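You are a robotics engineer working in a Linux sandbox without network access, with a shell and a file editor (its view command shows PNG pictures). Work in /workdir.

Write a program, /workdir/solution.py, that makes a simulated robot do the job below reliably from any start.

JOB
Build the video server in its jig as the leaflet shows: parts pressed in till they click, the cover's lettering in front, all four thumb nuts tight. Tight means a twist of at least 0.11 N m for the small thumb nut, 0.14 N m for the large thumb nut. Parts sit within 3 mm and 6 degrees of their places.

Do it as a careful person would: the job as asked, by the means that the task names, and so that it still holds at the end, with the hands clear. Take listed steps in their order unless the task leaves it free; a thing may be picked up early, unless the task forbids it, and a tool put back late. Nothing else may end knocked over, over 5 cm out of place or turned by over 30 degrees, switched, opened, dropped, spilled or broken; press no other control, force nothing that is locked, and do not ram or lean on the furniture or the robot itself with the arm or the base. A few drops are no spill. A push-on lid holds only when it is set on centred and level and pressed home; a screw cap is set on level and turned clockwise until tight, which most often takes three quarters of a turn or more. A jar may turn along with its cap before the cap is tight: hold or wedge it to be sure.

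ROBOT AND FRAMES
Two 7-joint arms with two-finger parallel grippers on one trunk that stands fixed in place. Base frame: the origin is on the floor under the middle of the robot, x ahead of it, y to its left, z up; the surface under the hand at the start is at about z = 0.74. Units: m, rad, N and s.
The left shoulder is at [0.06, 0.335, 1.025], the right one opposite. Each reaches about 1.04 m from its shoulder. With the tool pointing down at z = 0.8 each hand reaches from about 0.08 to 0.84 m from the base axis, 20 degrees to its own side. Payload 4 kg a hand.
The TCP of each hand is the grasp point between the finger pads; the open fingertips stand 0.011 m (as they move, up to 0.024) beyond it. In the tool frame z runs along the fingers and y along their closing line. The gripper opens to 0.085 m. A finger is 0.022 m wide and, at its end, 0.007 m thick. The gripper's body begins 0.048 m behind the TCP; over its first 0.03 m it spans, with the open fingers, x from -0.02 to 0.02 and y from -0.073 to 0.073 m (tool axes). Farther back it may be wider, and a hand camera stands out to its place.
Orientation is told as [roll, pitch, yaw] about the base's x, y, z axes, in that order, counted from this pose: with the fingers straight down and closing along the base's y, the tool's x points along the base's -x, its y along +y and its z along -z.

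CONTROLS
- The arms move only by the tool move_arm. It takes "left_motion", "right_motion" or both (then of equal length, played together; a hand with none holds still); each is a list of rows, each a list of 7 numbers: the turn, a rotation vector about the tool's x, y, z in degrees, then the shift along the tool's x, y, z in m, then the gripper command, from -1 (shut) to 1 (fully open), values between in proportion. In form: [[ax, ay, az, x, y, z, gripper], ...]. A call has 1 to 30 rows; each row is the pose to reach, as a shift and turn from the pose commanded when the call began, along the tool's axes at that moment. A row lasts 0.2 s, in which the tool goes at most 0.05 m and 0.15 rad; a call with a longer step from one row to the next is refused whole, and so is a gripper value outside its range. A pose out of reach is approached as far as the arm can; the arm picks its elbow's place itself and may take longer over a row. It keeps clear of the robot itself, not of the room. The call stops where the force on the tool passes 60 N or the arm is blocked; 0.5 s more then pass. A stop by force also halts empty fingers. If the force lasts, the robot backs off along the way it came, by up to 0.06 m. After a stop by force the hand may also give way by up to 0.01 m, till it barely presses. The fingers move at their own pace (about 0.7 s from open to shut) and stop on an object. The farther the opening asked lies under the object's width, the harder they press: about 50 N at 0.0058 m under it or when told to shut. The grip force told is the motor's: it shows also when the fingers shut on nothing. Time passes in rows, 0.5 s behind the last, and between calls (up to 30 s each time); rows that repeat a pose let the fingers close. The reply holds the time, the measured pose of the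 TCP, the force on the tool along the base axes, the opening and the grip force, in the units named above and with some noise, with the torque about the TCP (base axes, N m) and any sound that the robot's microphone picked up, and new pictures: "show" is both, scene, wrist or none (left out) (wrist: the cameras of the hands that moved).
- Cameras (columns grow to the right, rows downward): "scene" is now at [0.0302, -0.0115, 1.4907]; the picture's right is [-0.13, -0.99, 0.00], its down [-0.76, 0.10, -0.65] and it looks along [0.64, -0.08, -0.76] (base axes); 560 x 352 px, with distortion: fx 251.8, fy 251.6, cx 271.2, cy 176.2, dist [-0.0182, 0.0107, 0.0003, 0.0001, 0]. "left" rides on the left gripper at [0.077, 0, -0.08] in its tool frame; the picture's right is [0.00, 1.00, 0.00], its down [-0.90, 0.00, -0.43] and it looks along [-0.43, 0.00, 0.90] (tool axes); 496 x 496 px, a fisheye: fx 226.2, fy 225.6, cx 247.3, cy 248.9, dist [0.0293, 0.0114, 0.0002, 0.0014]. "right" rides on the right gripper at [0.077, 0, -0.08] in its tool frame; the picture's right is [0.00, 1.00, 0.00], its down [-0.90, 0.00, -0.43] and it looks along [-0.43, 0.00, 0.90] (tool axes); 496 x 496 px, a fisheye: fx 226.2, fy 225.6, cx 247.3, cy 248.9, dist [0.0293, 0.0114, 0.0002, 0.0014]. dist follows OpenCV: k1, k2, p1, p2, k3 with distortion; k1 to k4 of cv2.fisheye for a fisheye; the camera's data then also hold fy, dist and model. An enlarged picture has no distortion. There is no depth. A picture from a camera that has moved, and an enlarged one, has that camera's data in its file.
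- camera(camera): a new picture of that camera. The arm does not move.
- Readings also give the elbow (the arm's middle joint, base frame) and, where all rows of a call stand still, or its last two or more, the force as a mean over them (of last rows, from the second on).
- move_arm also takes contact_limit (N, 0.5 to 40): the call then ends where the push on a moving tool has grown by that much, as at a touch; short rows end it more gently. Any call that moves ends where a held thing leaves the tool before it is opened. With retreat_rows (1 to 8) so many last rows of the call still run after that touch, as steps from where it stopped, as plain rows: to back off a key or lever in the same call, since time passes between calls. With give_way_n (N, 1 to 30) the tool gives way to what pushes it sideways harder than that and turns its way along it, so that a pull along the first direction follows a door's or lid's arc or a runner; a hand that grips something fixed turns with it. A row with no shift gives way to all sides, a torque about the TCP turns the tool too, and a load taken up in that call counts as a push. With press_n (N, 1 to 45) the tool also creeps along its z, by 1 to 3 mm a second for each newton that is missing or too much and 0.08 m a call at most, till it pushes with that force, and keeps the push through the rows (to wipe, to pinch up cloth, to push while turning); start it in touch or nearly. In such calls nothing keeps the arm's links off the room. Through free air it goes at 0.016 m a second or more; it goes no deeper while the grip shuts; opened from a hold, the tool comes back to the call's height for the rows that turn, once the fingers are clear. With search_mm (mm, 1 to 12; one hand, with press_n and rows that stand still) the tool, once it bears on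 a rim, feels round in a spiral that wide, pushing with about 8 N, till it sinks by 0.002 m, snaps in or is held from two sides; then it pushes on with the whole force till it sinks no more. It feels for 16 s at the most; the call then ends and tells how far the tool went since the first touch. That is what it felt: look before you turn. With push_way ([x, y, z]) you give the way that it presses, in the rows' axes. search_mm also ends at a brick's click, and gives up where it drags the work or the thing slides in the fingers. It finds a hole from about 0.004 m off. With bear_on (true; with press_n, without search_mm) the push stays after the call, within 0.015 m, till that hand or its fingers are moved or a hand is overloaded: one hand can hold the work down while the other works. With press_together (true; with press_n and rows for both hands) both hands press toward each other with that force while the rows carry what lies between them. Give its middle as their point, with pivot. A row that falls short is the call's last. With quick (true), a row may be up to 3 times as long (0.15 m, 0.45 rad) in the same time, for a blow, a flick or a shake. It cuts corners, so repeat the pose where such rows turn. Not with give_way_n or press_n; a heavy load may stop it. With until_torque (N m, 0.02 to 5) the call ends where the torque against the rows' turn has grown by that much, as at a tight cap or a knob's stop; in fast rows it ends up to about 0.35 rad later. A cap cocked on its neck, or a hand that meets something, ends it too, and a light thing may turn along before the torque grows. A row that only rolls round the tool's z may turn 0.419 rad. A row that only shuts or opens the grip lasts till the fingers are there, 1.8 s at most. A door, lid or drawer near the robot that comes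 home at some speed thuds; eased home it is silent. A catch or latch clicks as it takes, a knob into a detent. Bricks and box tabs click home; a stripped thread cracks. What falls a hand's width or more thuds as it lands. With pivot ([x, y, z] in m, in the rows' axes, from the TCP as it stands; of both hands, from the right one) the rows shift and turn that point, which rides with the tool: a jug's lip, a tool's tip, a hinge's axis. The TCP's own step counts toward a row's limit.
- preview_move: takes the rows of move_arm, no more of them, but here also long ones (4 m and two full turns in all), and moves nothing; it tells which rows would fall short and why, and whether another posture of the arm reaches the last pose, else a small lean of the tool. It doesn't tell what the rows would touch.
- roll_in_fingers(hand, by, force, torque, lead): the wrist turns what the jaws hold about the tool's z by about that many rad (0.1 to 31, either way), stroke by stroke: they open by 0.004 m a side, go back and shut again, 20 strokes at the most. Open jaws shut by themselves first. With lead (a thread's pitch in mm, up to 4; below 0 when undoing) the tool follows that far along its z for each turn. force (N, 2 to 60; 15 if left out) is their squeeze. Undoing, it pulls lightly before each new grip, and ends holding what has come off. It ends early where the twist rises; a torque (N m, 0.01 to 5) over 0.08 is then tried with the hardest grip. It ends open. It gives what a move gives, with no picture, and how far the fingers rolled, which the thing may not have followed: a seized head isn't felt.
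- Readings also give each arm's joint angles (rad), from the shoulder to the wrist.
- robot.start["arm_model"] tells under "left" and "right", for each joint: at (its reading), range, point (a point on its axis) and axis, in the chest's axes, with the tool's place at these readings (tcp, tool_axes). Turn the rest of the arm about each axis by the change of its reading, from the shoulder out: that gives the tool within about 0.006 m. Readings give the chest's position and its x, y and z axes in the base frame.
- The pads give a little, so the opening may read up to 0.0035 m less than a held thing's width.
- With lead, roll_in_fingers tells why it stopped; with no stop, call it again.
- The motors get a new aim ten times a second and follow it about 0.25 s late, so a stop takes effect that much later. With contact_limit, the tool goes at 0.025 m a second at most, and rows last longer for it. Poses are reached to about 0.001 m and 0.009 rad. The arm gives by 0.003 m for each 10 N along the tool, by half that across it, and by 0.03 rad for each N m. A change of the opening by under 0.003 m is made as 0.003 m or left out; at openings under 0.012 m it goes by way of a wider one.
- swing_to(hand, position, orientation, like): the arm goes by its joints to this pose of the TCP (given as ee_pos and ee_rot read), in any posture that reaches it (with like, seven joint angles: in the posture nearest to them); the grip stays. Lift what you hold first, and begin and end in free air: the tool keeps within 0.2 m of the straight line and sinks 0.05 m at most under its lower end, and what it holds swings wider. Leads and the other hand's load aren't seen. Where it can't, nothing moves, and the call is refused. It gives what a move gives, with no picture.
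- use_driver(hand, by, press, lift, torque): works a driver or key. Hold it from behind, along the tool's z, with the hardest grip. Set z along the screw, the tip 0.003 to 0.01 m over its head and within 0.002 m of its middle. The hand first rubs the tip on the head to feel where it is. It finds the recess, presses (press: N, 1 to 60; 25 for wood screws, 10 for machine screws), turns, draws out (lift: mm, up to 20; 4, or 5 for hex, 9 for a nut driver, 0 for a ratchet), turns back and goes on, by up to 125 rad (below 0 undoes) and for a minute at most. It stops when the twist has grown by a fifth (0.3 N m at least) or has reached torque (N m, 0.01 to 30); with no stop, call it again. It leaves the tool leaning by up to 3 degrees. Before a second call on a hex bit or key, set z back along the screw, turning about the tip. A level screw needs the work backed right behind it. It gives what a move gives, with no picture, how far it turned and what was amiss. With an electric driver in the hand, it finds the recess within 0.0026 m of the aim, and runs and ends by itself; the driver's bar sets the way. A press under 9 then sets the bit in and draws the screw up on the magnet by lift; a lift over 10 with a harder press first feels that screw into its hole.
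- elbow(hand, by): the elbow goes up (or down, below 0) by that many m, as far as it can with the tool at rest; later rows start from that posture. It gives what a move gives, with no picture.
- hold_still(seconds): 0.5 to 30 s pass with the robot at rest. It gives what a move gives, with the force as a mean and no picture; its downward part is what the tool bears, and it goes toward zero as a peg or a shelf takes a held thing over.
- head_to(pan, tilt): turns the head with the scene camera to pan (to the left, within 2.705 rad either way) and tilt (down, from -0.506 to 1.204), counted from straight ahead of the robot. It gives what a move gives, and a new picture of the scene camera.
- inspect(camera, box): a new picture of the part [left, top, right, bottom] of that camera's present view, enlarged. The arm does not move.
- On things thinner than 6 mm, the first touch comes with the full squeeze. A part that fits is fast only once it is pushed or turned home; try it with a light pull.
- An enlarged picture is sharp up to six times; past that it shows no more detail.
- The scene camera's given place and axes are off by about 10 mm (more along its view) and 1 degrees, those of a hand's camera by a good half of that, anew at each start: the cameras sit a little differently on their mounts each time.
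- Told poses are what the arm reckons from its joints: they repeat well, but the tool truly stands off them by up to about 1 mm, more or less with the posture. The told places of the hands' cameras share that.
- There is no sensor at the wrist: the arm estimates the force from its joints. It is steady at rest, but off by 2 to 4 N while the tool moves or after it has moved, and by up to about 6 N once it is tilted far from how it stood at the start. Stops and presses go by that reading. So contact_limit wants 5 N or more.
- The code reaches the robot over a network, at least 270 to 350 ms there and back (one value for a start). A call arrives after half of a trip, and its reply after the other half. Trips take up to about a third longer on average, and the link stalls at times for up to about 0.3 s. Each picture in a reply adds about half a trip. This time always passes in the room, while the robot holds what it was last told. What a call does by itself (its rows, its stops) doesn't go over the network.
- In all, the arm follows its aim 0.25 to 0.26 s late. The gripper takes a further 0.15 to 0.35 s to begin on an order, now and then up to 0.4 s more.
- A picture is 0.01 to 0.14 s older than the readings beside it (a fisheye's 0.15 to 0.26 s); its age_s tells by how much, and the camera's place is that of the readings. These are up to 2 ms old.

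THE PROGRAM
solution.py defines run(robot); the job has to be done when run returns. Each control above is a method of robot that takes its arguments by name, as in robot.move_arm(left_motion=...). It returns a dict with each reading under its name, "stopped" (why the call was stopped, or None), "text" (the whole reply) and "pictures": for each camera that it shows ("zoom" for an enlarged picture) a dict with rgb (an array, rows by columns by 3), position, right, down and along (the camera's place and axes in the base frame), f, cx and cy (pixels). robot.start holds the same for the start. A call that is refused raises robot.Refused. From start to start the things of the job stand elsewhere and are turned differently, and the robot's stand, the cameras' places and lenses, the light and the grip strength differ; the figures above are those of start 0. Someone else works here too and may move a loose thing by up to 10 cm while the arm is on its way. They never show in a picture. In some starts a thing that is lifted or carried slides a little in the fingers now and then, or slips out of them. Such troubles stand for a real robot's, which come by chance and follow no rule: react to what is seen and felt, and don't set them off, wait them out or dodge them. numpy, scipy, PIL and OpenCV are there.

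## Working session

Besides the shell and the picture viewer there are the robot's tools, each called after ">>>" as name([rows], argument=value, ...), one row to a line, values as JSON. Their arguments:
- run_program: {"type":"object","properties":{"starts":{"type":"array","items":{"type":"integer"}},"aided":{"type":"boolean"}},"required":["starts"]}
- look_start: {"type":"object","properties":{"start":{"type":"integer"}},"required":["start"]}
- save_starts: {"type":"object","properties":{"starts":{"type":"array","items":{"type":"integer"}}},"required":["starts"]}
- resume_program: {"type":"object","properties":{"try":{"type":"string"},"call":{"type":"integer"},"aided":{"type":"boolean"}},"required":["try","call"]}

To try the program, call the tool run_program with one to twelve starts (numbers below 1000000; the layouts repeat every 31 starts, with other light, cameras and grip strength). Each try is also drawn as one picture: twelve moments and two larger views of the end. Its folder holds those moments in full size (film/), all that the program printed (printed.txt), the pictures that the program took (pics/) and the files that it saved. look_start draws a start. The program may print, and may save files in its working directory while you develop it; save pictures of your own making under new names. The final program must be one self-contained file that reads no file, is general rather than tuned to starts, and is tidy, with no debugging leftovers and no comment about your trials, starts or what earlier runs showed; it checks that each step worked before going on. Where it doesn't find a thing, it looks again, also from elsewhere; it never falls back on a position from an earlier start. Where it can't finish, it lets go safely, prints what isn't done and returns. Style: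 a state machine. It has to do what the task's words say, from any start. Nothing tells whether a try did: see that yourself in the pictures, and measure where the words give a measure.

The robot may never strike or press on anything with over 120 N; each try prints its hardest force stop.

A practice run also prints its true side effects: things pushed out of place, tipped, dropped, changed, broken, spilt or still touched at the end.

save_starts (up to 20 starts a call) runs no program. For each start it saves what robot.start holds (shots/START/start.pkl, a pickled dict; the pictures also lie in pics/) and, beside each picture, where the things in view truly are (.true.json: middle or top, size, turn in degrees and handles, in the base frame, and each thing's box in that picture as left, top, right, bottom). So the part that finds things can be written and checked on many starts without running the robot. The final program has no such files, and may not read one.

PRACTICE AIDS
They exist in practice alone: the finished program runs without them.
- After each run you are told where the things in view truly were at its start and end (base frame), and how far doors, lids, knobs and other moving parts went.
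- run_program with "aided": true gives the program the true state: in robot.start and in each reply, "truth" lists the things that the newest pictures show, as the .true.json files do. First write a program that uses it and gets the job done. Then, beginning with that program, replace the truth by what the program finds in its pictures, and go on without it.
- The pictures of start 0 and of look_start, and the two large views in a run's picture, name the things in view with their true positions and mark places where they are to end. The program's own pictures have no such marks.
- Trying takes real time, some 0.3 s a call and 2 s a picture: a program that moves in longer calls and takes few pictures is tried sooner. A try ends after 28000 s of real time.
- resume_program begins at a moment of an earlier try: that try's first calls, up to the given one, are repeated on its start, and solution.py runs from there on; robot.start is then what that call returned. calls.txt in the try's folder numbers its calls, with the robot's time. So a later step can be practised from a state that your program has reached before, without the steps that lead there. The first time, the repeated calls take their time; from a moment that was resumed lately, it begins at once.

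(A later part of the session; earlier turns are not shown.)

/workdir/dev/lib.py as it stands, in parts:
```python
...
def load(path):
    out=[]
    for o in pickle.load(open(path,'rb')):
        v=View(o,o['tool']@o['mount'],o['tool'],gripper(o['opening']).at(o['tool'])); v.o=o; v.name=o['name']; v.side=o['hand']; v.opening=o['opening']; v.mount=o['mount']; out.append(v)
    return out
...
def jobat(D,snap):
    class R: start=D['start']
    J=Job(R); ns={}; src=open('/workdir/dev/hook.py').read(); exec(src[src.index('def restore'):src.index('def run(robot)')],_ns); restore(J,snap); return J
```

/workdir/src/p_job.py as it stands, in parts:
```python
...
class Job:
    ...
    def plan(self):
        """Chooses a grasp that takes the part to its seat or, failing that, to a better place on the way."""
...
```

```bash
cd /workdir && cat src/p_job.py
```

```text
# ---------------------------------------------------------------- the job

THREAD, PITCH = 5 * MM, 0.8 * MM
HOVER = 20 * MM
PLAINEST_FIRST = (COVER, BOARD, CAGE, DISK, POWER, CARD, FAN, SINK, MEMORY, LARGE_NUT, SMALL_NUT)
SURVEY_SPOTS = ((10, 170), (160, 90), (160, 290), (0, 310))
OUTER_SPOTS = ((0, 0), (-170, 90), (-170, 290), (-30, 460), (140, 460))
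EMPTY_HEIGHTS, CARRYING_HEIGHTS = (0.13, 0.17, 0.09, 0.06), (0.03, 0.05, 0.07, 0.1, 0.13, 0.17)
MOST_SETBACKS = 10


class Part:
    """One part of the kit and its seat in the chassis.

    Coming down, it first meets the server at entry above the seat, and is surely in its guide below catch.
    It is fast once it has clicked or has been tightened, and seated once that has been checked by eye."""

    def __init__(self, kind, x, y, z, entry, catch, clicks=True, twist=None):
        self.kind, self.seat, self.entry, self.catch = kind, spot(x, y, z), entry * MM, catch * MM
        self.clicks, self.twist = clicks and not twist, twist
        self.pose = self.last_place = None
        self.fast = self.seated = self.worked = False
        self.setbacks = 0

    def solid(self):
        return self.kind.solid.at(self.pose)

    def centre(self):
        return apply(self.pose, self.kind.middle)


def leaflet():
    return ([Part(BOARD, 0, 35, 10, 12, 2.5, clicks=False)]
            + [Part(SMALL_NUT, x, y, 11.6, 10.4, 7.5, twist=0.11) for x, y in STUDS[::-1]]
            + [Part(POWER, 8, 76, 11.6, 4.9, 3.7), Part(CARD, -8, -8, 11.6, 6.6, 5.3),
               Part(MEMORY, -42, 21, 11.6, 6.5, 4.8), Part(SINK, -4, 35, 13.5, 4.5, 2.6),
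               Part(FAN, -4, 35, 33.5, 5, 3.2), Part(CAGE, 0, -63, 3.6, 5.4, 3.2),
               Part(DISK, 0, -78, 7.7, 26, 5), Part(DISK, 0, -48, 7.7, 26, 5),
               Part(COVER, 0, 0, 3.3, 95, 2.5, clicks=False)]
            + [Part(LARGE_NUT, x, y, 89, 9, 7, twist=0.14) for x, y in POSTS])


def patch(centre, radius):
    """Points that mark out a level round patch."""
    return centre + radius * np.array([[1, 0, 0], [-1, 0, 0], [0, 1, 0], [0, -1, 0], [0, 0, 0]])


class Job:
    """The state machine. Each state returns the next one, or raises Trouble, which leads to recover()."""

    def __init__(self, robot):
        self.robot = robot
        self.hands = [Hand(robot, 'right'), Hand(robot, 'left')]
        self.hand = self.hands[0]
        self.parts = leaflet()
        self.grasps = functools.lru_cache(None)(Grasps)
        self.kit = self.part = self.move = self.trouble = None
        self.false_starts = 0

    def run(self):
        state = self.set_up
        while state:
            try:
                state = state()
            except (Trouble, self.robot.Refused) as trouble:
                self.trouble, state = trouble, self.recover

    # what is known

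    def server(self):
        return join([CHASSIS.solid] + [part.kind.solid.at(part.seat) for part in self.parts if part.seated])

    def surroundings(self, without=None):
        loose = [part.solid() for part in self.parts
                 if part.pose is not None and not part.seated and part is not without]
        return join([FIXTURES.at(self.kit)] + loose)

    def scene(self, without=None):
        return self.surroundings(without) + self.server().at(self.kit)

    def on_kit(self, x, y):
        return apply(self.kit, np.array([x, y, 0]) * MM)

    def in_seat(self, part):
        """Whether the part stands in its seat or in the guide to it."""
        seat = self.kit @ part.seat
        shift = part.centre() - apply(seat, part.kind.middle)
        angle = math.acos(min(1.0, part.pose[2, 2])) if part.twist else part.kind.apart(part.pose, seat)[1]
        height = 2 * MM if part.fast else part.catch + MM
        return np.linalg.norm(shift[:2]) < 2.5 * MM and -3 * MM < shift[2] < height and angle < 0.09

    def holding(self):
        width = self.move.width
        return self.hand.load is not None and self.hand.opening > max(0.3 * width, width - 4.5 * MM)

    # getting about and looking

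    def travel(self, hand, goal):
        """Brings this hand to the goal, the other one out of the way first."""
        if hand is not self.hand:
            self.go(self.hand.rest)
            self.hand = hand
        self.go(goal)

    def go(self, goal):
        """Moves the hand to the goal. If its wrist is bent backward, or a joint runs out, it unwinds on the way."""
        hand = self.hand
        scene, heights = (self.scene(self.part), CARRYING_HEIGHTS) if hand.load else (self.scene(), EMPTY_HEIGHTS)
        for unwind in (hand.reading('joint angles')[5] < 0 and not hand.load, True):
            if unwind:
                hand.unwind()
            path = hand.route(goal, scene, self.kit[2, 3] + np.array(heights))
            if path is None:
                raise Trouble('there is no clear way for the hand')
            if hand.follow(path):
                return
            if hand.reply['stopped']:
                break
        raise Trouble(f'the hand did not get through: {hand.reply["stopped"] or "out of reach"}')

    def views_of(self, centre, radius, distance, slant, count=1):
        """Pictures of a patch by the nearer hand, each from another side."""
        hand = min(self.hands, key=lambda hand: np.linalg.norm(centre - hand.kinematics.shoulder))
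        points, views = patch(centre, radius), []
        for _ in range(count):
            vantage = hand.vantage(points, distance, slant, self.scene(self.part), views)
            if vantage is not None:
                self.travel(hand, vantage)
                views.append(hand.look(points, 0.0))
        return views

    def recognise(self, part, views, least_merit):
        known = self.scene(part)
        found = detect([Evidence(view, known + view.hand) for view in views], part.kind, known, part.pose)
        note('recognise', part, found)
        part.pose = found[0][2] if found and found[0][0] > least_merit else None
        if part.pose is not None:
            part.last_place = part.centre()
        return part.pose is not None

    def feel_floor(self, kit):
        """The level of the chassis as the fingertips feel it. After a touch they stand a little over its floor."""
        hand, floor = self.hand, 2 * CHASSIS.solid.half[0, 2] + 0.5 * MM
        hand.asked = 0.0
        touch = kit @ pose([0, -0.055, floor + tip_depth(0)], tool_rotation(-math.pi / 2))
        self.go(shifted(touch, 8 * MM * UP))
        hand.move(shifted(touch, -8 * MM * UP), step=MM, contact_limit=6)
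        touched, level = hand.reply['stopped'], hand.pose[2, 3] - tip_depth(0) - floor
        note('touch', level, hand.force)
        hand.move(shifted(touch, 20 * MM * UP))
        hand.asked = FULL_OPENING
        return level if touched else None

    def measure_in_hand(self, view):
        """Finds where the part sits in the fingers, farther afield if it seems to have slid."""
        part, move, scene = self.part, self.move, self.scene(self.part)
        tips = view.tool @ pose([0, 0, tip_depth(move.width) - 5 * MM])
        expected = view.tool @ move.in_hand
        share, T = fit([view], part.kind.solid, expected, scene, 3 * MM, HELD, tips)
        if share < 0.85 * move.share:
            slides = [shifted(expected, slide * MM * way) for way in (UP, tips[:3, 0]) for slide in (-8, -4, 4)]
            slides += [tips @ spin(angle, ON_Y) @ inverse(tips) @ expected for angle in (-0.25, -0.1, 0, 0.1, 0.25)]
            slid = max((fit([view], part.kind.solid, U, scene, 4 * MM, SLID, tips) for U in slides), key=lambda f: f[0])
            note('slid', share, slid[0], offset(slid[1], expected) * 1000)
            if slid[0] > share + 0.1:
                share, T = slid
        note('in hand', part, share, T, expected)
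        move.in_hand = inverse(view.tool) @ T
        self.hand.load = part.kind.solid.at(move.in_hand)

    def straddle(self, start):
        """Brings the open fingers to both sides of a nut, from above unless they are there already."""
        hand = self.hand
        if hand.opening < hand.asked - 3 * MM or hand.pose[2, 3] > start[2, 3] + 4 * MM:
            hand.move(shifted(hand.pose, max(0.0, (start - hand.pose)[2, 3] + 12 * MM) * UP))
            hand.set_opening(hand.asked)
            hand.settle(shifted(start, 12 * MM * UP))
            if not hand.move(shifted(start, MM * UP), step=3 * MM, contact_limit=8):
                raise Trouble(f'the fingers met something beside the {self.part.kind.name}')
        hand.settle(start)

    def release(self, play, rise):
        hand = self.hand
        hand.set_opening(min(FULL_OPENING, self.move.width + 2 * play))
        hand.load = self.move = None
        hand.move(hand.kinematics.within_reach(shifted(hand.pose, rise * UP)), step=0.015)

    # states

    def set_up(self):
        for hand in self.hands:
            hand.move(hand.rest)
            hand.posture = hand.reading('joint angles')
        reply = self.robot.head_to(pan=-0.12 + 0.2 * math.sin(2 * self.false_starts), tilt=0.87)
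        self.kit = find_kit(reply['pictures']['scene'])
        note('kit', self.kit)
        if self.kit is None:
            raise Trouble('the kit is not in view')
        return self.tune_cameras

    def tune_cameras(self):
        for hand in self.hands:
            views, hand.bias = [], np.zeros(3)
            for goal in tuning_poses(hand, self.kit):
                self.travel(hand, goal)
                views.append(hand.look(apply(self.kit, patch(np.zeros(3), 0.125) * [0.7, 1, 1]), 0.02))
            hand.cast = np.median([colour_cast(view, paints_seen(view, self.scene() + view.hand), 'mat')
                                   for view in views], 0)
            for view in views:
                view.cast = hand.cast
            _, kit, share = tune(views, hand.told_mount, self.kit)
            note('tuned', hand.name, kit, share)
            if share < 0.5:
                raise Trouble('the chassis is not where it seemed to be')
            hand.mount, kit, share = tune(views, hand.told_mount, kit, self.feel_floor(kit))
            note('tuned', hand.name, kit, share)
            if hand is self.hands[0]:
                self.kit = kit
            hand.bias = (self.kit - kit)[:3, 3]
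            hand.aim = hand.pose
        return self.survey

    def survey(self):
        """Finds all loose parts."""
        sides = self.hand.kinematics.side * np.array([1, -1])
        views = [view for side in sides for x, y in SURVEY_SPOTS
                 for view in self.views_of(self.on_kit(x, side * y), 0.13, 0.31, 0.3)]
        for kind in PLAINEST_FIRST:
            for part in self.parts:
                if part.kind is kind and not part.seated:
                    self.recognise(part, views, 0.45)
        return self.choose

    def choose(self):
        self.part = next((part for part in self.parts if not part.seated), None)
        return self.locate if self.part else self.finish

    def locate(self):
        """Measures the part from close by."""
        part, radius = self.part, self.part.kind.radius
        if part.setbacks > MOST_SETBACKS:
            return self.finish
        if part.pose is None:
            return self.search
        views = self.views_of(part.centre(), 1.1 * radius + 0.025, max(0.18, 0.12 + 1.7 * radius), 0.45, 2)
        if not self.recognise(part, views, 0.6):
            raise Trouble(f'the {part.kind.name} is not where it was')
        if self.in_seat(part):
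            return self.secure
        part.fast = False
        return self.plan

    def search(self):
        """Looks for the part round its last place, then farther and farther off."""
        part = self.part
        last = self.kit[:3, 3] if part.last_place is None else part.last_place
        if self.recognise(part, self.views_of(last, 0.12 + 0.5 * part.kind.radius, 0.3, 0.3, 2), 0.5):
            return self.locate
        places = {(x, side * y) for x, y in SURVEY_SPOTS + OUTER_SPOTS for side in (1, -1)}
        for x, y in sorted(places, key=lambda place: np.linalg.norm(self.on_kit(*place) - last)):
            if self.recognise(part, self.views_of(self.on_kit(x, y), 0.13, 0.31, 0.3, 2), 0.6):
                return self.locate
        part.setbacks += 2
        raise Trouble(f'the {part.kind.name} is nowhere to be seen')

    def plan(self):
        """Chooses a grasp that takes the part to its seat or, failing that, to a better place on the way."""
        part = self.part
        thread = THREAD if part.twist else 0.0
        targets = [Target(shifted(T, thread * UP), part.entry - thread + HOVER, coaxial=part.twist is not None)
                   for T in part.kind.alike(self.kit @ part.seat)]
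        grasps, scene = self.grasps(part.kind), self.scene(part)
        self.move = (plan_move(self.hands, grasps, part.pose, targets, scene) or plan_move(
            self.hands, grasps, part.pose, places_aside(part.kind, part.pose, self.kit, scene), scene))
        note('plan', part, self.move)
        if self.move is None:
            raise Trouble(f'there is no way to hold the {part.kind.name}')
        return self.grip

    def grip(self):
        part, move, hand = self.part, self.move, self.move.hand
        scene, at = self.scene(part), part.pose @ move.pick
        openings = [min(FULL_OPENING, move.width + 2 * play * MM) for play in (10, 7, 4)]
        hand.asked = next((o for o in openings if gripper(o).at(at).clearance(scene) > 4 * MM), openings[-1])
        corners = part.solid().corners()
        rise = corners[:, 2].max() - gripper(hand.asked).at(at).corners()[:, 2].min() + 12 * MM
        self.travel(hand, hand.kinematics.within_reach(shifted(at, rise * UP)))
        if hidden_share(apply(hand.pose, hand.mount[:3, 3]), corners, scene) < 0.6:
            view = hand.look(corners, 0.2)
            move.share, T = fit([view], part.kind.solid, part.pose, scene, 3 * MM, LYING)
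            note('pregrasp', part, move.share, T, view)
            if move.share < 0.35 or part.kind.apart(T, part.pose)[0] > 4 * MM:
                raise Trouble(f'the {part.kind.name} has moved')
            part.pose, at = T, T @ move.pick
        path = hand.path([shifted(at, rise * UP), at], 4 * MM)
        hand.follow([hand.kinematics.within_reach(T) for T in path], contact_limit=8)
        if gap(hand.pose, at)[0] > 3 * MM:
            raise Trouble(f'the fingers met something on their way to the {part.kind.name}')
        hand.set_opening(0.0)
        note('gripped', part, hand.opening, move.width, hand.reading('grasp_force'))
        move.in_hand = shifted(move.in_hand, (at - hand.pose)[:3, 3] @ at[:3, :3] * [1, 0, 1])
        hand.load = part.kind.solid.at(move.in_hand)
        if not self.holding() or hand.opening > move.width + 2.5 * MM:
            hand.load = None
            raise Trouble(f'the fingers missed the {part.kind.name}')
        if not hand.move(hand.kinematics.within_reach(shifted(at, 12 * MM * UP)), step=4 * MM):
            raise Trouble(f'the {part.kind.name} did not come up')
        return self.align

    def align(self):
        """Carries the part over its target, and measures both in one picture."""
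        part, move, hand, target = self.part, self.move, self.hand, self.move.target
        self.go(hand.kinematics.within_reach(shifted(target.pose @ inverse(move.in_hand), target.rise * UP)))
        solids = hand.load.at(hand.pose) + part.kind.solid.at(target.pose)
        view = hand.look(np.r_[solids.corners(), patch(target.pose[:3, 3], 0.04)], 0.05)
        self.measure_in_hand(view)
        if target.aside:
            return self.set_aside
        share, kit = fit([view], self.server(), self.kit, self.surroundings(part) + hand.load.at(view.tool), 3 * MM,
                         IN_JIG, target.pose)
        note('server', share, kit)
        if share > 0.35:
            target.pose, self.kit = kit @ inverse(self.kit) @ target.pose, kit
        return self.insert

    def lower(self, free):
        """Lowers the part toward its target till it touches, slowly from this height on. Returns the tool's goal."""
        hand, target = self.hand, self.move.target
        home = target.pose @ inverse(self.move.in_hand)
        hand.settle(shifted(home, max(free + 8 * MM, (hand.pose - home)[2, 3] - 12 * MM) * UP))
        hand.move(shifted(home, -6 * MM * UP), step=2.5 * MM, contact_limit=7)
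        note('down', self.part, offset(hand.pose, home))
        if not self.holding():
            raise Trouble(f'the {self.part.kind.name} left the fingers')
        return home

    def set_aside(self):
        part, target = self.part, self.move.target
        home = self.lower(0.0)
        part.pose = shifted(target.pose, (self.hand.pose - home)[:3, 3] * [1, 1, 0])
        self.release(6 * MM, 45 * MM)
        return self.locate

    def insert(self):
        """Lowers the part into its guide, feeling round if it meets the rim, and presses it as the grip allows."""
        part, hand, target = self.part, self.hand, self.move.target
        home = self.lower(target.rise - HOVER)
        level = home[2, 3] - (THREAD if part.twist else 0.0)
        first = height = hand.pose[2, 3] - level
        guided = height < part.catch
        if not guided:
            hand.push(12, 3, search_mm=2.5 + 1.5 * min(1, self.move.setbacks + part.setbacks))
            note('searched', part, offset(hand.pose, home))
            height = hand.pose[2, 3] - level
            guided = height < part.catch + (MM if hand.reply['stopped'] or first - height > MM else 0.0)
            hand.ease_off()
        hold = min(45, hand.reading('grasp_force'))
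        if part.clicks and height < part.catch + 2 * MM:
            part.fast = hand.click_in([force for force in (14, 24, 34) if force < hold - 4] + [hold])
        elif not part.twist:
            part.fast = height < part.catch
        if not (guided or part.fast):
            raise Trouble(f'the {part.kind.name} does not go into its place')
        part.pose, part.worked = target.pose, False
        self.release(2.5 * MM, 25 * MM)
        return self.check

    def check(self):
        """A look at the part in its seat. If that leaves a doubt, it is measured afresh."""
        part = self.part
        view = self.hand.look(np.r_[part.solid().corners(), patch(part.centre(), 0.04)], 0.05)
        share, T = fit([view], part.kind.solid, part.pose, self.scene(part), 3 * MM, GUIDED)
        note('check', part, share, T, view)
        part.pose = T
        if share < 0.45 or not self.in_seat(part):
            raise Trouble(f'the {part.kind.name} does not seem to be in its place')
        return self.secure

    def secure(self):
        part = self.part
        if part.fast:
            part.seated = True
            return self.choose
        return self.screw if part.twist else self.press

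    def press(self):
        """Pushes the part home with the shut fingertips."""
        part, hand = self.part, self.hand
        touch = thumb_pose(hand, part, self.scene(part))
        if touch is None:
            raise Trouble(f'there is no room to press the {part.kind.name}')
        hand.asked = 0.0
        self.go(shifted(touch, 14 * MM * UP))
        hand.settle(shifted(touch, 6 * MM * UP))
        hand.move(shifted(touch, -8 * MM * UP), step=2 * MM, contact_limit=6)
        note('down', part, offset(hand.pose, touch))
        clicked = hand.click_in((15, 27, 37, 45, 45) if part.clicks else (20,))
        height = (hand.pose - touch + part.pose - self.kit @ part.seat)[2, 3]
        hand.move(shifted(hand.pose, 35 * MM * UP), step=0.015)
        part.fast = clicked or height < 1.5 * MM and (part.worked or not part.clicks)
        part.pose, part.worked = shifted(part.pose, (self.kit @ part.seat - part.pose)[2, 3] * UP), True
        if not part.fast:
            raise Trouble(f'the {part.kind.name} did not click')
        return self.check

    def screw(self):
        """Runs the nut down with a light grip, then tightens it till the twist stops the fingers twice running."""
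        part, hand = self.part, self.hand
        width, whole = 2 * part.kind.grips[0][1].half[0, 1], 2 * math.pi * THREAD / PITCH
        part.pose = pose(np.r_[part.pose[:2, 3], (self.kit @ part.seat)[2, 3]])
        start, angle = free_turn(hand, part.pose, part.kind, self.scene(part))
        note('stroke', start, angle)
        if angle < 0.8:
            raise Trouble(f'there is no room to turn the {part.kind.name}')
        hand.asked = width + 6 * MM
        self.go(shifted(start, 16 * MM * UP))
        self.straddle(start)
        if not part.worked:
            part.worked, count = True, math.ceil((whole - 3) / angle)
            for _ in range(count):
                hand.stroke(start, (whole - 3) / count, width - 2.5 * MM, width + 6 * MM)
                note('turned', offset(hand.pose, start)[:3] * 1000, hand.force)
                if hand.reply['stopped']:
                    break
        stops = misses = 0
        for _ in range(math.ceil(whole / min(angle, 2.5))):
            hand.asked = width + 6 * MM
            self.straddle(shifted(start, -0.4 * MM * misses * UP))
            hand.call(self.robot.roll_in_fingers, hand=hand.name, by=min(angle, 2.5), lead=PITCH / MM,
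                      torque=2 * part.twist)
            note('rolled', part, offset(hand.pose, start))
            stops, misses = (stops + 1) * ('twist' in str(hand.reply['stopped'])), misses + (hand.opening < width)
            part.fast = stops > 1 and hand.reply['fingers rolled'] < 0.9
            if part.fast or misses > 2 or stops > 3:
                break
        hand.move(shifted(hand.pose, 25 * MM * UP))
        if not part.fast:
            raise Trouble(f'the {part.kind.name} did not get tight')
        return self.check

    def recover(self):
        print('Trouble:', self.trouble)
        part, move, hand = self.part, self.move, self.hand
        if part is None:
            self.false_starts += 1
            return self.set_up if self.false_starts < 4 else self.finish
        part.setbacks += 1
        if move is not None and self.holding():
            move.setbacks += 1
            hand.move(hand.kinematics.within_reach(shifted(hand.pose, 15 * MM * UP)), step=5 * MM)
            if move.setbacks == 2:
                move.target = Target(part.pose, 25 * MM, aside=True)
            if move.setbacks < 4:
                return self.align
            hand.move(shifted(hand.pose, -0.2 * UP), step=5 * MM, contact_limit=6)
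        if hand.load is not None:
            part.pose, part.last_place = None, np.r_[hand.pose[:2, 3], self.kit[2, 3]]
        if move is not None and move.hand is hand:
            self.release(4 * MM, 30 * MM)
        self.move = None
        return self.survey if part.setbacks % 4 == 0 else self.locate

    def finish(self):
        undone = [part.kind.name for part in self.parts if not part.seated]
        print('Not done: ' + ', '.join(undone) if undone else 'The server is built.')
        hand = self.hand
        path = None if self.kit is None else hand.route(hand.rest, self.scene(), self.kit[2, 3] + np.array(EMPTY_HEIGHTS))
        hand.follow(path or [])


def run(robot):
    Job(robot).run()
```

```bash
cd /workdir && cat dev/hook.py dev/build.py dev/lg dev/lib.py
```

```text
# ======== development harness
import pickle, traceback, base64, zlib, time as _time
np.set_printoptions(precision=2, suppress=True, linewidth=250)
class Dev:
    job=None; log=None; calls=0; truth={}; views=[]; states={}; t=0
KINDS={k.name:k for k in PLAINEST_FIRST}
def L(*a):
    Dev.log.write(f'[{Dev.calls} {Dev.t:.0f}s] '+' '.join(str(x) for x in a)+'\n'); Dev.log.flush()
def mmdeg(o): return np.r_[o[:3]*1000,np.degrees(o[3:])]
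def terr(part,T):
    c=apply(T,part.kind.middle); ts=[t for t in Dev.truth.get(part.kind.name,[])]
    if not ts: return ''
    t=min(ts,key=lambda t:np.linalg.norm(c-t['centre']))
    return f"err {(c-t['centre'])*1000} tilt {np.degrees(np.arccos(np.clip(T[2,2],-1,1))):.0f}/{t['tilt']}"
def note(what,*a):
    J=Dev.job
    if what=='recognise':
        part,found=a; L('#',what,part.kind.name,' '.join(f'{m:.2f}/{s:.2f}' for m,s,_ in found[:3]),terr(part,found[0][2]) if found else '')
    elif what=='plan':
        part,m=a
        L('# plan',part.kind.name,*((m.hand.name,'tool',m.pick[:3,3]*1000,'z',m.pick[:3,2],'y',m.pick[:3,1],'w',round(m.width*1000,1),'aside' if m.target.aside else '',(inverse(J.kit)@m.target.pose)[:3,3]*1000,'tilts',[round(float(np.degrees(np.arccos(-(T@m.pick)[2,2].clip(-1,1))))) for T in (part.pose,m.target.pose)]) if m else ('NONE',)))
    elif what in('pregrasp','check'):
        part,share,T,v=a; L('#',what,part.kind.name,round(share,2),mmdeg(offset(T,part.pose)),terr(part,T))
    elif what=='in hand':
        part,share,T,exp=a; o=offset(T,exp); R=J.hand.pose[:3,:3]; L('# in hand',part.kind.name,round(share,2),mmdeg(np.r_[o[:3]@R,o[3:]@R]),terr(part,T))
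    elif what=='server':
        L('# server',round(a[0],2),mmdeg(offset(a[1],J.kit)))
    elif what=='pressed':
        h=a[0]; L('# pressed',a[1],mmdeg(a[2]),'F',h.force,'w',h.opening)
    elif what in('down','searched','rolled'):
        L('#',what,a[0].kind.name,mmdeg(a[1]),'F',J.hand.force,'w',J.hand.opening)
    elif what=='turned':
        if PEEK and Dev.calls%3==0: J.robot.camera(camera=J.hand.name)
        t=min(Dev.truth.get(J.part.kind.name,[dict(centre=np.zeros(3),yaw=0)]),key=lambda t:np.linalg.norm(t['centre']-J.part.centre()))
        if PEEK or np.abs(a[0]).max()>1.2: L('# turned',*a,t['centre'],t['yaw'])
    else:
        L('#',what,*[x.kind.name if isinstance(x,Part) else (np.r_[x[:3,3]*1000,np.degrees(turn_of(x))] if isinstance(x,np.ndarray) and x.shape==(4,4) else round(x,4) if isinstance(x,float) else x) for x in a])
class Spy:
    def __init__(self,robot): self._r=robot; self.start=robot.start; self.Refused=robot.Refused
    def __getattr__(self,name):
        f=getattr(self._r,name)
        def call(**k):
            r=f(**k); Dev.calls+=1; Dev.t=r.get('time_s',Dev.t)
            if Dev.t>LIMIT: raise SystemError('time limit')
            if r.get('truth'):
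                by={}
                for t in r['truth']: by.setdefault(t['name'],[]).append(t)
                Dev.truth.update(by)
            opts={a:(np.round(b,2).tolist() if isinstance(b,list) else b) for a,b in k.items() if not a.endswith('_motion') and a not in('box','camera')}
            extra={a:b for a,b in r.items() if a not in self.start and a not in('pictures','truth') and not any(w in a for w in ('mean force','joints allow','times; it','taken','stopped in row','head'))}
            if r.get('stopped') or extra or name=='roll_in_fingers': L('   ',name,opts,(r.get('stopped') or '').replace('the force on the tool changed by as much as was asked','CONTACT').split('; the commanded')[0],extra or '')
            return r
        return call
_look=Hand.look
def look(self,points,border=0.1):
    v=_look(self,points,border); J=Dev.job
    Dev.views.append(dict(call=Dev.calls,state=Dev.state,hand=self.name,jpg=cv2.imencode('.png',v.rgb)[1],f=v.f,cx=v.centre[0],cy=v.centre[1],tool=v.tool,told=v.told,opening=self.opening,cast=self.cast,snap=snapshot(J),truth=dict(Dev.truth)))
    return v
Hand.look=look
_follow=Hand.follow
def follow(self,path,**k):
    ok=_follow(self,path,**k)
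    if not ok and not self.reply['stopped']: L('    short',self.name,mmdeg(offset(self.pose,path[-1])),self.reading('joint angles'),'margin',round(float(self.kinematics.margin(np.array(path)).min()),2))
    return ok
Hand.follow=follow
def snapshot(J):
    m=J.move
    return dict(job={k:v for k,v in J.__dict__.items() if k not in('robot','hands','hand','parts','grasps','part','move','trouble')},hand=J.hands.index(J.hand),part=J.parts.index(J.part) if J.part else None,
        parts=[{k:v for k,v in p.__dict__.items() if k in('pose','seated','fast','worked','setbacks','last_place')} for p in J.parts],
        hands=[{k:v for k,v in h.__dict__.items() if k in('bias','cast','told_mount','mount','asked','posture')} for h in J.hands],loaded=[h.load is not None for h in J.hands],
        move=m and dict({k:v for k,v in m.__dict__.items() if k not in('hand','target')},hand=J.hands.index(m.hand),target=dict(m.target.__dict__)))
def restore(J,s):
    J.__dict__.update(s['job']); J.part=None if s['part'] is None else J.parts[s['part']]; J.hand=J.hands[s.get('hand',1)]
    for p,d in zip(J.parts,s['parts']): p.__dict__.update(d)
    if s['move']:
        J.move=Move.__new__(Move); J.move.__dict__.update(s['move']); J.move.hand=J.hands[s['move']['hand']]; J.move.target=Target(None,0); J.move.target.__dict__.update(s['move']['target'])
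    for h,d,l in zip(J.hands,s['hands'],s['loaded']): h.__dict__.update(d); h.load=J.part.kind.solid.at(J.move.in_hand) if l and 'hand' in s else None
def run(robot):
    Dev.log=open('log.txt','w'); spy=Spy(robot); t0=_time.process_time(); first=robot.start
    if RESUME:
        R=pickle.loads(zlib.decompress(base64.b64decode(RESUME))); spy.start=R['start']; Dev.calls=R['call']
    else: R=None
    for t in first.get('truth',[]): Dev.truth.setdefault(t['name'],[]).append(t)
    base={k:v for k,v in spy.start.items() if k not in('pictures','truth')}
    base['pictures']={k:dict(v,rgb=np.zeros((v['rgb'].shape[0],1),np.uint8)) for k,v in spy.start['pictures'].items()}
    J=Dev.job=Job(spy); state=J.set_up
    if R:
        restore(J,R['snap']); state=getattr(J,R['state']); r=robot.hold_still(seconds=0.5); Dev.calls+=1
        for h in J.hands: h.reply=r; h.aim=h.pose
    try:
        while state:
            Dev.state=state.__name__; Dev.states[Dev.calls,Dev.state]=pickle.loads(pickle.dumps(snapshot(J)))
            if STOP and STOP(J,Dev.state): break
            L('==',Dev.state,J.part.kind.name if J.part else '')
            try: state=state()
            except (Trouble,robot.Refused) as t:
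                L('!! TROUBLE',t); J.trouble=t; state=J.recover
    except Exception:
        L(traceback.format_exc()); print(traceback.format_exc()[-600:])
    print('seated',sum(p.seated for p in J.parts),'calls',Dev.calls,'pics',len(Dev.views),'cpu',round(_time.process_time()-t0))
    pickle.dump(dict(views=Dev.views,states=Dev.states,start=base),open('dev.pkl','wb'))
_send=Hand.send
def send(self,poses,*a,**k):
    _send(self,poses,*a,**k); o=mmdeg(offset(self.pose,poses[-1]))
    if TRACE or (np.linalg.norm(o[:3])>2.2 and not self.reply['stopped'] and 'press_n' not in k): L('    off',self.name,len(poses),o,'F',self.force,'w',self.opening,self.reading('grasp_force'))
Hand.send=send
TRACE=False; PEEK=False
"""build.py [--stop expr] [--resume run call state] [--extra file]"""
import sys,glob,pickle,base64,zlib
a=sys.argv[1:]; src=''.join(open(f).read() for f in sorted(glob.glob('/workdir/src/*.py')))
tail='\nRESUME=None\nSTOP=None\nLIMIT=%s\n'%(a[a.index('--limit')+1] if '--limit' in a else 2500)
if '--stop' in a: tail+='STOP=lambda J,s: '+a[a.index('--stop')+1]+'\n'
if '--resume' in a:
    i=a.index('--resume'); D=pickle.load(open(f'/workdir/runs/{a[i+1]}/dev.pkl','rb')); call=int(a[i+2])
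    key=[k for k in D['states'] if k[0]==call and k[1]==a[i+3]][0]
    tail+='RESUME=%r\n'%base64.b64encode(zlib.compress(pickle.dumps(dict(start=D['start'],call=call,state=key[1],snap=D['states'][key]))))
if '--extra' in a: tail+=open(a[a.index('--extra')+1]).read()
open('/workdir/solution.py','w').write(src+open('/workdir/dev/hook.py').read()+tail)
#!/bin/bash
# lg run from-regex [count]
sed -n "/$2/,\$p" /workdir/runs/$1/log.txt | grep '^\[' | grep -v '== \(choose\|plan\|align\|check\|insert\|grip\)' | cut -c1-${W:-260} | head -${3:-40}
import pickle,glob,sys,os,time
_ns=globals()
for _f in sorted(glob.glob('/workdir/src/*.py')): exec(compile(open(_f).read(),_f,'exec'),_ns)
np.set_printoptions(precision=4,suppress=True,linewidth=200)
def load(path):
    out=[]
    for o in pickle.load(open(path,'rb')):
        v=View(o,o['tool']@o['mount'],o['tool'],gripper(o['opening']).at(o['tool'])); v.o=o; v.name=o['name']; v.side=o['hand']; v.opening=o['opening']; v.mount=o['mount']; out.append(v)
    return out
def tile(ims,cols,path,size=None):
    ims=[cv2.resize(i,(size,size*i.shape[0]//i.shape[1]),interpolation=cv2.INTER_AREA if size<i.shape[1] else cv2.INTER_CUBIC) if size else i for i in ims]
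    h=max(i.shape[0] for i in ims); w=max(i.shape[1] for i in ims); rows=(len(ims)+cols-1)//cols
    M=np.zeros((rows*h,cols*w,3),np.uint8)
    for k,i in enumerate(ims): M[k//cols*h:k//cols*h+i.shape[0],k%cols*w:k%cols*w+i.shape[1]]=i
    cv2.imwrite(path,M[...,::-1])
def ortho(v,T,ax,off,x0,x1,y0,y1,res=0.00033,grid=0.01,gam=0.7):
    xs=np.arange(x0,x1,res); ys=np.arange(y0,y1,res); X,Y=np.meshgrid(xs,ys)
    P=np.zeros(X.shape+(3,)); P[...,ax[0]]=X; P[...,ax[1]]=Y; P[...,3-ax[0]-ax[1]]=off
    uv=v.project(apply(T,P)).astype(np.float32)
    im=cv2.remap(v.rgb,uv[...,0],uv[...,1],cv2.INTER_CUBIC)
    im=(255*(im/255.)**gam).astype(np.uint8)
    for x in np.arange(np.ceil(x0/grid)*grid,x1-res,grid):
        u=int(round((x-x0)/res)); im[::6,u]=(255,0,0); cv2.putText(im,f'{x*1000:.0f}',(u+2,12),0,0.35,(255,0,0),1)
    for y in np.arange(np.ceil(y0/grid)*grid,y1-res,grid):
        u=int(round((y-y0)/res)); im[u,::6]=(255,0,0); cv2.putText(im,f'{y*1000:.0f}',(2,u-2),0,0.35,(255,0,0),1)
    return im
def overlay(v,items,others=None,k=1.5,gam=0.7,spacing=5):
    im=cv2.resize((255*(v.rgb/255.)**gam).astype(np.uint8),None,fx=k,fy=k,interpolation=cv2.INTER_CUBIC)
    for j,(s,T) in enumerate(items):
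        oth=[b.at(U) for i,(b,U) in enumerate(items) if i!=j]+([others] if others is not None else [])
        o=Outline(v,s,T,join(oth) if oth else None,spacing)
        for p in o.pixels:
            q=np.round(((p+0.5)*k-0.5)*16).astype(int); cv2.circle(im,(int(q[0]),int(q[1])),12,(255,0,0) if j%2==0 else (255,0,255),-1,cv2.LINE_AA,4)
    return im
def geofit(views,build,par,T0,free,cal=None,reach=0.003,others=None,sig=1.0,pose_spread=(.01,.01,.01,.05,.05,.1),jit=0.0003,calfree=False,verbose=True):
    """fit geometry parameters (dict, mm), the pose and per-view jitter"""
    par=dict(par); n=len(views); names=list(free)
    D=np.eye(4) if cal is None else cal
    sp=np.r_[pose_spread,[0.01]*6 if calfree else [1e-7]*6,[jit]*(3*n)]
    def mk(i): 
        v=views[i]
        return lambda x:(shifted(v.tool@v.mount@nudged(D,x[6:12]),x[12+3*i:15+3*i]),nudged(T0,x[:6]))
    pl=[mk(i) for i in range(n)]
    x,sc=adjust([(v,build(**par),others,p) for v,p in zip(views,pl)],sp,reach)
    p0=dict(par)
    seen=lambda p,x:(lambda c,T:inverse(c)@T)(*p(x))
    for width in [1.2,0.8,0.8,0.6,0.5,0.4,0.4] if names else []:
        S=build(**par); dS=[build(**{**par,k:par[k]+0.01}) for k in names]
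        O=[]
        for v,p in zip(views,pl):
            v.pose,T=p(x); scale=v.f/np.linalg.norm(T[:3,3]-v.pose[:3,3])
            o=Outline(v,S,T,others,4); o.search(seen(p,x),max(4,1.3*width*MM*scale)); 
            loc=np.einsum('ni,nij->nj',o.points-S.centre[o.owners],S.axes[o.owners])/S.half[o.owners]
            o.dp=np.stack([(d.centre[o.owners]+np.einsum('nij,nj->ni',d.axes[o.owners],loc*d.half[o.owners])-o.points)/0.01 for d in dS],2)
            O.append((o,p,max(0.9,0.5*width*MM*scale)))
        for it in range(4):
            g=np.array([par[k]-p0[k] for k in names])
            A=np.diag(1/np.r_[sp,[sig]*len(names)]**2); b=-A@np.r_[x,g]
            for o,p,spread in O:
                now=seen(p,x); ap,tr,_=o.misfit(now,spread)
                ch=np.stack([offset(seen(p,x+st),now) for st in np.eye(len(x))*1e-6],1)/1e-6
                sl=o.slopes(now); J=np.c_[sl@ch,np.einsum('ni,nik->nk',sl[:,:3]@now[:3,:3],o.dp)]
                A+=J.T@(J*tr[:,None]); b+=J.T@(tr*ap)
            d=np.linalg.solve(A,b); x=x+d[:len(x)]
            for k,e in zip(names,d[len(x):]): par[k]+=e
            for o,p,_ in O: o.points=o.points+o.dp@d[len(x):]
        sc=np.concatenate([o.misfit(seen(p,x),1.3*s)[2] for o,p,s in O]).mean()
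    for v,p in zip(views,pl): v.pose=p(x)[0]
    T=nudged(T0,x[:6])
    if verbose:
        print('score',round(sc,3),'pos',T[:3,3],'rot',np.degrees(turn_of(T)),'jit',np.round(np.abs(x[12:]).max()*1000,2))
        print({k:round(float(par[k]),2) for k in names})
    return par,T,nudged(D,x[6:12]),x
def load10(s):
    cal=pickle.load(open('/workdir/dev/cal10.pkl','rb')); V=load(f'/workdir/runs/010_start{s}/survey.pkl')
    for v in V: v.pose=v.told=v.tool@cal[s,v.side][0]
    C=cal[s,'right'][1]
    for h in ('left','right'):
        cast=np.median([colour_cast(v,paints_seen(v,(FIXTURES+CHASSIS.solid).at(C)+v.hand),'mat') for v in V if v.side==h and v.name=='cal'],0)
        for v in V:
            if v.side==h: v.cast=cast
    return V,C
def note(*a): pass
def loadrun(name):
    D=pickle.load(open(f'/workdir/runs/{name}/dev.pkl','rb')); V=[]
    for o in D['views']:
        v=View(dict(o,rgb=cv2.imdecode(o['jpg'],1)),o['told'],o['tool'],gripper(o['opening']).at(o['tool']),o['cast']); v.o=o; v.call=o['call']; v.state=o['state']; V.append(v)
    return V,D
def jobat(D,snap):
    class R: start=D['start']
    J=Job(R); ns={}; src=open('/workdir/dev/hook.py').read(); exec(src[src.index('def restore'):src.index('def run(robot)')],_ns); restore(J,snap); return J
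```

```bash
cd /workdir && cat > dev/t.py <<'EOF'
exec(open('/workdir/dev/lib.py').read())
for run in ('023_start0','023_start8'):
    D=pickle.load(open(f'/workdir/runs/{run}/dev.pkl','rb'))
    for (c,s),snap in D['states'].items():
        if s=='plan':
            snap['move']=None
            J=jobat(D,snap); t=time.time()
            try: J.plan()
            except Trouble as e: print(e)
            m=J.move; part=J.part
            print(run,c,part.kind.name,*((m.hand.name,'tool',m.pick[:3,3]*1000,'z',m.pick[:3,2],'y',m.pick[:3,1],'w',round(m.width*1000,1),'aside' if m.target.aside else '',[round(float(np.degrees(np.arccos(-(T@m.pick)[2,2].clip(-1,1))))) for T in (part.pose,m.target.pose)]) if m else ('NONE',)),round(time.time()-t,1))
EOF
python dev/t.py; nproc
```

```text
023_start0 55 main board right tool [42.      6.3833 30.5677] z [ 0. -0. -1.] y [1. 0. 0.] w 16.0  [0, 0] 0.8
023_start0 74 small thumb nut left tool [-0.      0.     28.0842] z [ 0.  0. -1.] y [0. 1. 0.] w 15.0  [0, 0] 0.4
023_start0 112 small thumb nut right tool [-0.     -0.     30.0842] z [ 0.  0. -1.] y [ 1. -0.  0.] w 15.0  [0, 0] 0.4
023_start0 164 power block left tool [ 0.      9.7843 44.519 ] z [ 0.     -0.2588 -0.9659] y [1. 0. 0.] w 32.0  [51, 15] 0.3
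023_start0 187 network card left tool [ 0.     21.7541 29.2745] z [ 0.     -0.9239 -0.3827] y [-1. -0.  0.] w 44.0 aside [35, 68] 0.5
023_start0 203 network card left tool [-0.      0.     41.0056] z [ 0.  0. -1.] y [0. 1. 0.] w 10.0  [0, 0] 0.3
023_start0 227 memory module left tool [ 3.7843  0.     41.7169] z [-0.0998 -0.     -0.995 ] y [-0.995  -0.      0.0998] w 3.0  [5, 6] 0.7
023_start0 242 memory module right tool [ 0.      0.     37.9063] z [ 0. -0. -1.] y [1. 0. 0.] w 3.0  [0, 0] 0.5
023_start0 265 heat sink right tool [25.7055  0.     36.0213] z [-0.5    0.    -0.866] y [0. 1. 0.] w 40.0  [30, 30] 1.3
023_start0 295 cooling fan right tool [-0.     0.    27.183] z [ 0.  0. -1.] y [ 0. -1.  0.] w 40.0  [0, 0] 0.5
023_start0 319 disk cage right tool [33.6678  0.     37.9354] z [ 0.1305  0.     -0.9914] y [ 0. -1.  0.] w 52.0  [8, 7] 0.5
023_start0 350 small disk right tool [-24.38     0.      80.0592] z [ 0.  0. -1.] y [ 0. -1.  0.] w 15.0  [0, 0] 0.8
023_start0 372 small disk right tool [-0.      0.     89.5592] z [ 0.  0. -1.] y [0. 1. 0.] w 15.0  [0, 0] 0.9
023_start0 393 server cover left tool [  0.       1.3388 118.1691] z [ 0.     -0.1305 -0.9914] y [1. 0. 0.] w 14.0  [8, 8] 0.4
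023_start0 412 large thumb nut right tool [-0.     -0.     28.9589] z [ 0.  0. -1.] y [ 0.5   -0.866  0.   ] w 18.6  [0, 0] 0.3
023_start0 451 large thumb nut right tool [-0.     -0.     26.9589] z [ 0.  0. -1.] y [-1.  0.  0.] w 18.6  [0, 0] 0.2
023_start8 55 main board right tool [-15.2015   0.      27.8317] z [ 0.2588  0.     -0.9659] y [0. 1. 0.] w 46.0  [15, 15] 0.8
023_start8 74 small thumb nut left tool [-0.     -0.     28.0842] z [ 0.  0. -1.] y [-0.866  0.5    0.   ] w 15.0  [0, 0] 0.5
023_start8 355 small thumb nut right tool [-0.     -0.     30.0842] z [ 0.  0. -1.] y [-1.  0.  0.] w 15.0  [0, 0] 0.3
023_start8 457 power block left tool [ 0.     17.1064 40.1242] z [ 0.    -0.5   -0.866] y [1. 0. 0.] w 32.0  [60, 30] 0.2
2
```

```bash
cd /workdir && ls runs && grep -n -B4 -A8 'left the tool' runs/022_start19/log.txt | cut -c1-230 | head -80; grep -l 'left the tool' runs/*/log.txt runs/*/printed.txt 2>/dev/null
```

```text
002_start1
003_start1
004_start1
005_start1
006_start2
007_start2
008_start19
009_start19
010_start0
010_start1
010_start10
010_start12
010_start16
010_start18
010_start3
010_start4
010_start5
010_start8
011_start19
011_start2
011_start5
012_start2
013_start2
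013_start5
014_start19
014_start2
015_start19
016_start19
017_start19
018_start19
019_start19
020_start19
021_start19
022_start19
023_start0
023_start8
024_start0
025_start0
025_start19
026_start0
027_start0
263-[463 1172s] == grip large thumb nut
264-[465 1178s] # pregrasp large thumb nut 0.66 [-0.8   0.09  0.17  0.02  0.09 -0.  ] err [-0.17 -0.12 -0.67] tilt 0/0
265-[467 1183s] # gripped large thumb nut 0.0195 0.018
266-[468 1185s] == align large thumb nut
267:[469 1187s]     move_arm {} stopped in row 4 (right hand): the held thing left the tool 
268-[469 1187s] !! TROUBLE the hand did not get through
269-[471 1190s] == locate large thumb nut
270-[471 1190s] == search large thumb nut
271-[475 1195s] # recognise large thumb nut 1.25/0.80 0.91/0.61 0.67/0.31 err [-0.23  0.76 -1.14] tilt 0/0
272-[475 1195s] == locate large thumb nut
273-[479 1204s] # recognise large thumb nut 0.96/0.57 0.77/0.50 0.61/0.27 err [ 0.04  0.33 -0.83] tilt 0/0
274-[479 1204s] == plan large thumb nut
275-[479 1204s] # plan large thumb nut right tool [-0.    0.   28.98] z [ 0.  0. -1.] y [ 0. -1.  0.] w 18.0  [-0.02 99.99 94.  ] tilts [0, 0]
--
300-[514 1352s] == grip large thumb nut
301-[516 1357s] # pregrasp large thumb nut 0.66 [ 0.31 -0.82  0.15 -0.01  0.07 -0.  ] err [ 0.36 -0.7  -1.52] tilt 0/0
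302-[518 1361s] # gripped large thumb nut 0.0192 0.018
303-[519 1363s] == align large thumb nut
304:[520 1364s]     move_arm {} stopped in row 1 (right hand): the held thing left the tool 
305-[520 1364s] !! TROUBLE the hand did not get through
306-[522 1367s] == locate large thumb nut
307-[522 1367s] == search large thumb nut
308-[526 1373s] # recognise large thumb nut 1.24/0.82 0.96/0.65 0.68/0.33 err [-0.69  0.01 -0.51] tilt 0/0
309-[526 1373s] == locate large thumb nut
310-[530 1381s] # recognise large thumb nut 1.07/0.65 0.86/0.57 0.66/0.30 err [-0.94 -0.45 -1.24] tilt 0/0
311-[530 1381s] == plan large thumb nut
312-[530 1381s] # plan large thumb nut right tool [-0.   -0.   28.98] z [ 0.  0. -1.] y [-0.87  0.5   0.  ] w 18.0  [  -0.01 -100.     94.  ] tilts [0, 0]
runs/021_start19/log.txt
runs/022_start19/log.txt
runs/023_start8/log.txt
```

```bash
cd /workdir && grep -n -B5 -A3 'left the tool' runs/021_start19/log.txt runs/023_start8/log.txt | cut -c1-250 | head -70; grep -c '# gripped' runs/02[123]*/log.txt
```

```text
runs/021_start19/log.txt-5-[170 540s] # plan network card left tool [ 0.   19.12 20.12] z [ 0. -1.  0.] y [1. 0. 0.] w 44.0 aside [-39.94 282.63   5.05] tilts [0, 0]
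runs/021_start19/log.txt-6-[170 540s] == grip network card
runs/021_start19/log.txt-7-[173 552s] # pregrasp network card 0.83 [-0.12 -0.43 -0.    0.12 -0.02 -0.12] err [-0.52  0.25 -0.29] tilt 90/90
runs/021_start19/log.txt-8-[175 556s] # gripped network card 0.0441 0.044
runs/021_start19/log.txt-9-[176 559s] == align network card
runs/021_start19/log.txt:10:[178 565s]     move_arm {} stopped in row 5 (left hand): the held thing left the tool {'heard': 'thud'}
runs/021_start19/log.txt-11-[178 565s] !! TROUBLE the hand did not get through
--
runs/023_start8/log.txt-309-[370 1119s] == check small thumb nut
runs/023_start8/log.txt-310-[371 1119s] # check small thumb nut 0.89 [-0.26  0.2   0.32 -0.02  0.21  0.  ] err [1.48 1.33 1.54] tilt 0/0
runs/023_start8/log.txt-311-[371 1119s] == secure small thumb nut
runs/023_start8/log.txt-312-[371 1119s] == screw small thumb nut
runs/023_start8/log.txt-313-[371 1119s] # stroke [548.48   1.34 792.64 113.66 139.58   0.  ] 2.05
runs/023_start8/log.txt:314:[393 1213s]     move_arm {} stopped in row 5 (right hand): the held thing left the tool 
runs/023_start8/log.txt-315-[393 1213s] # turned [2.32 0.36 3.26] [ 0.8 -2.   0.5] [0.548, 0.001, 0.765] -21.0
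runs/023_start8/log.txt-316-[394 1216s]     roll_in_fingers {'hand': 'right', 'by': 2.0500000000000003, 'lead': 0.8, 'torque': 0.22} the jaws are shut, and hold nothing {'fingers rolled': 0.0, 'strokes': 0}
runs/023_start8/log.txt-317-[394 1216s] # rolled small thumb nut [  2.02   0.46   3.26   0.18   0.33 -80.4 ] F [ 0.3  -2.13  0.36] w 0.0
runs/021_start19/log.txt:1
runs/022_start19/log.txt:15
runs/023_start0/log.txt:16
runs/023_start8/log.txt:4
```

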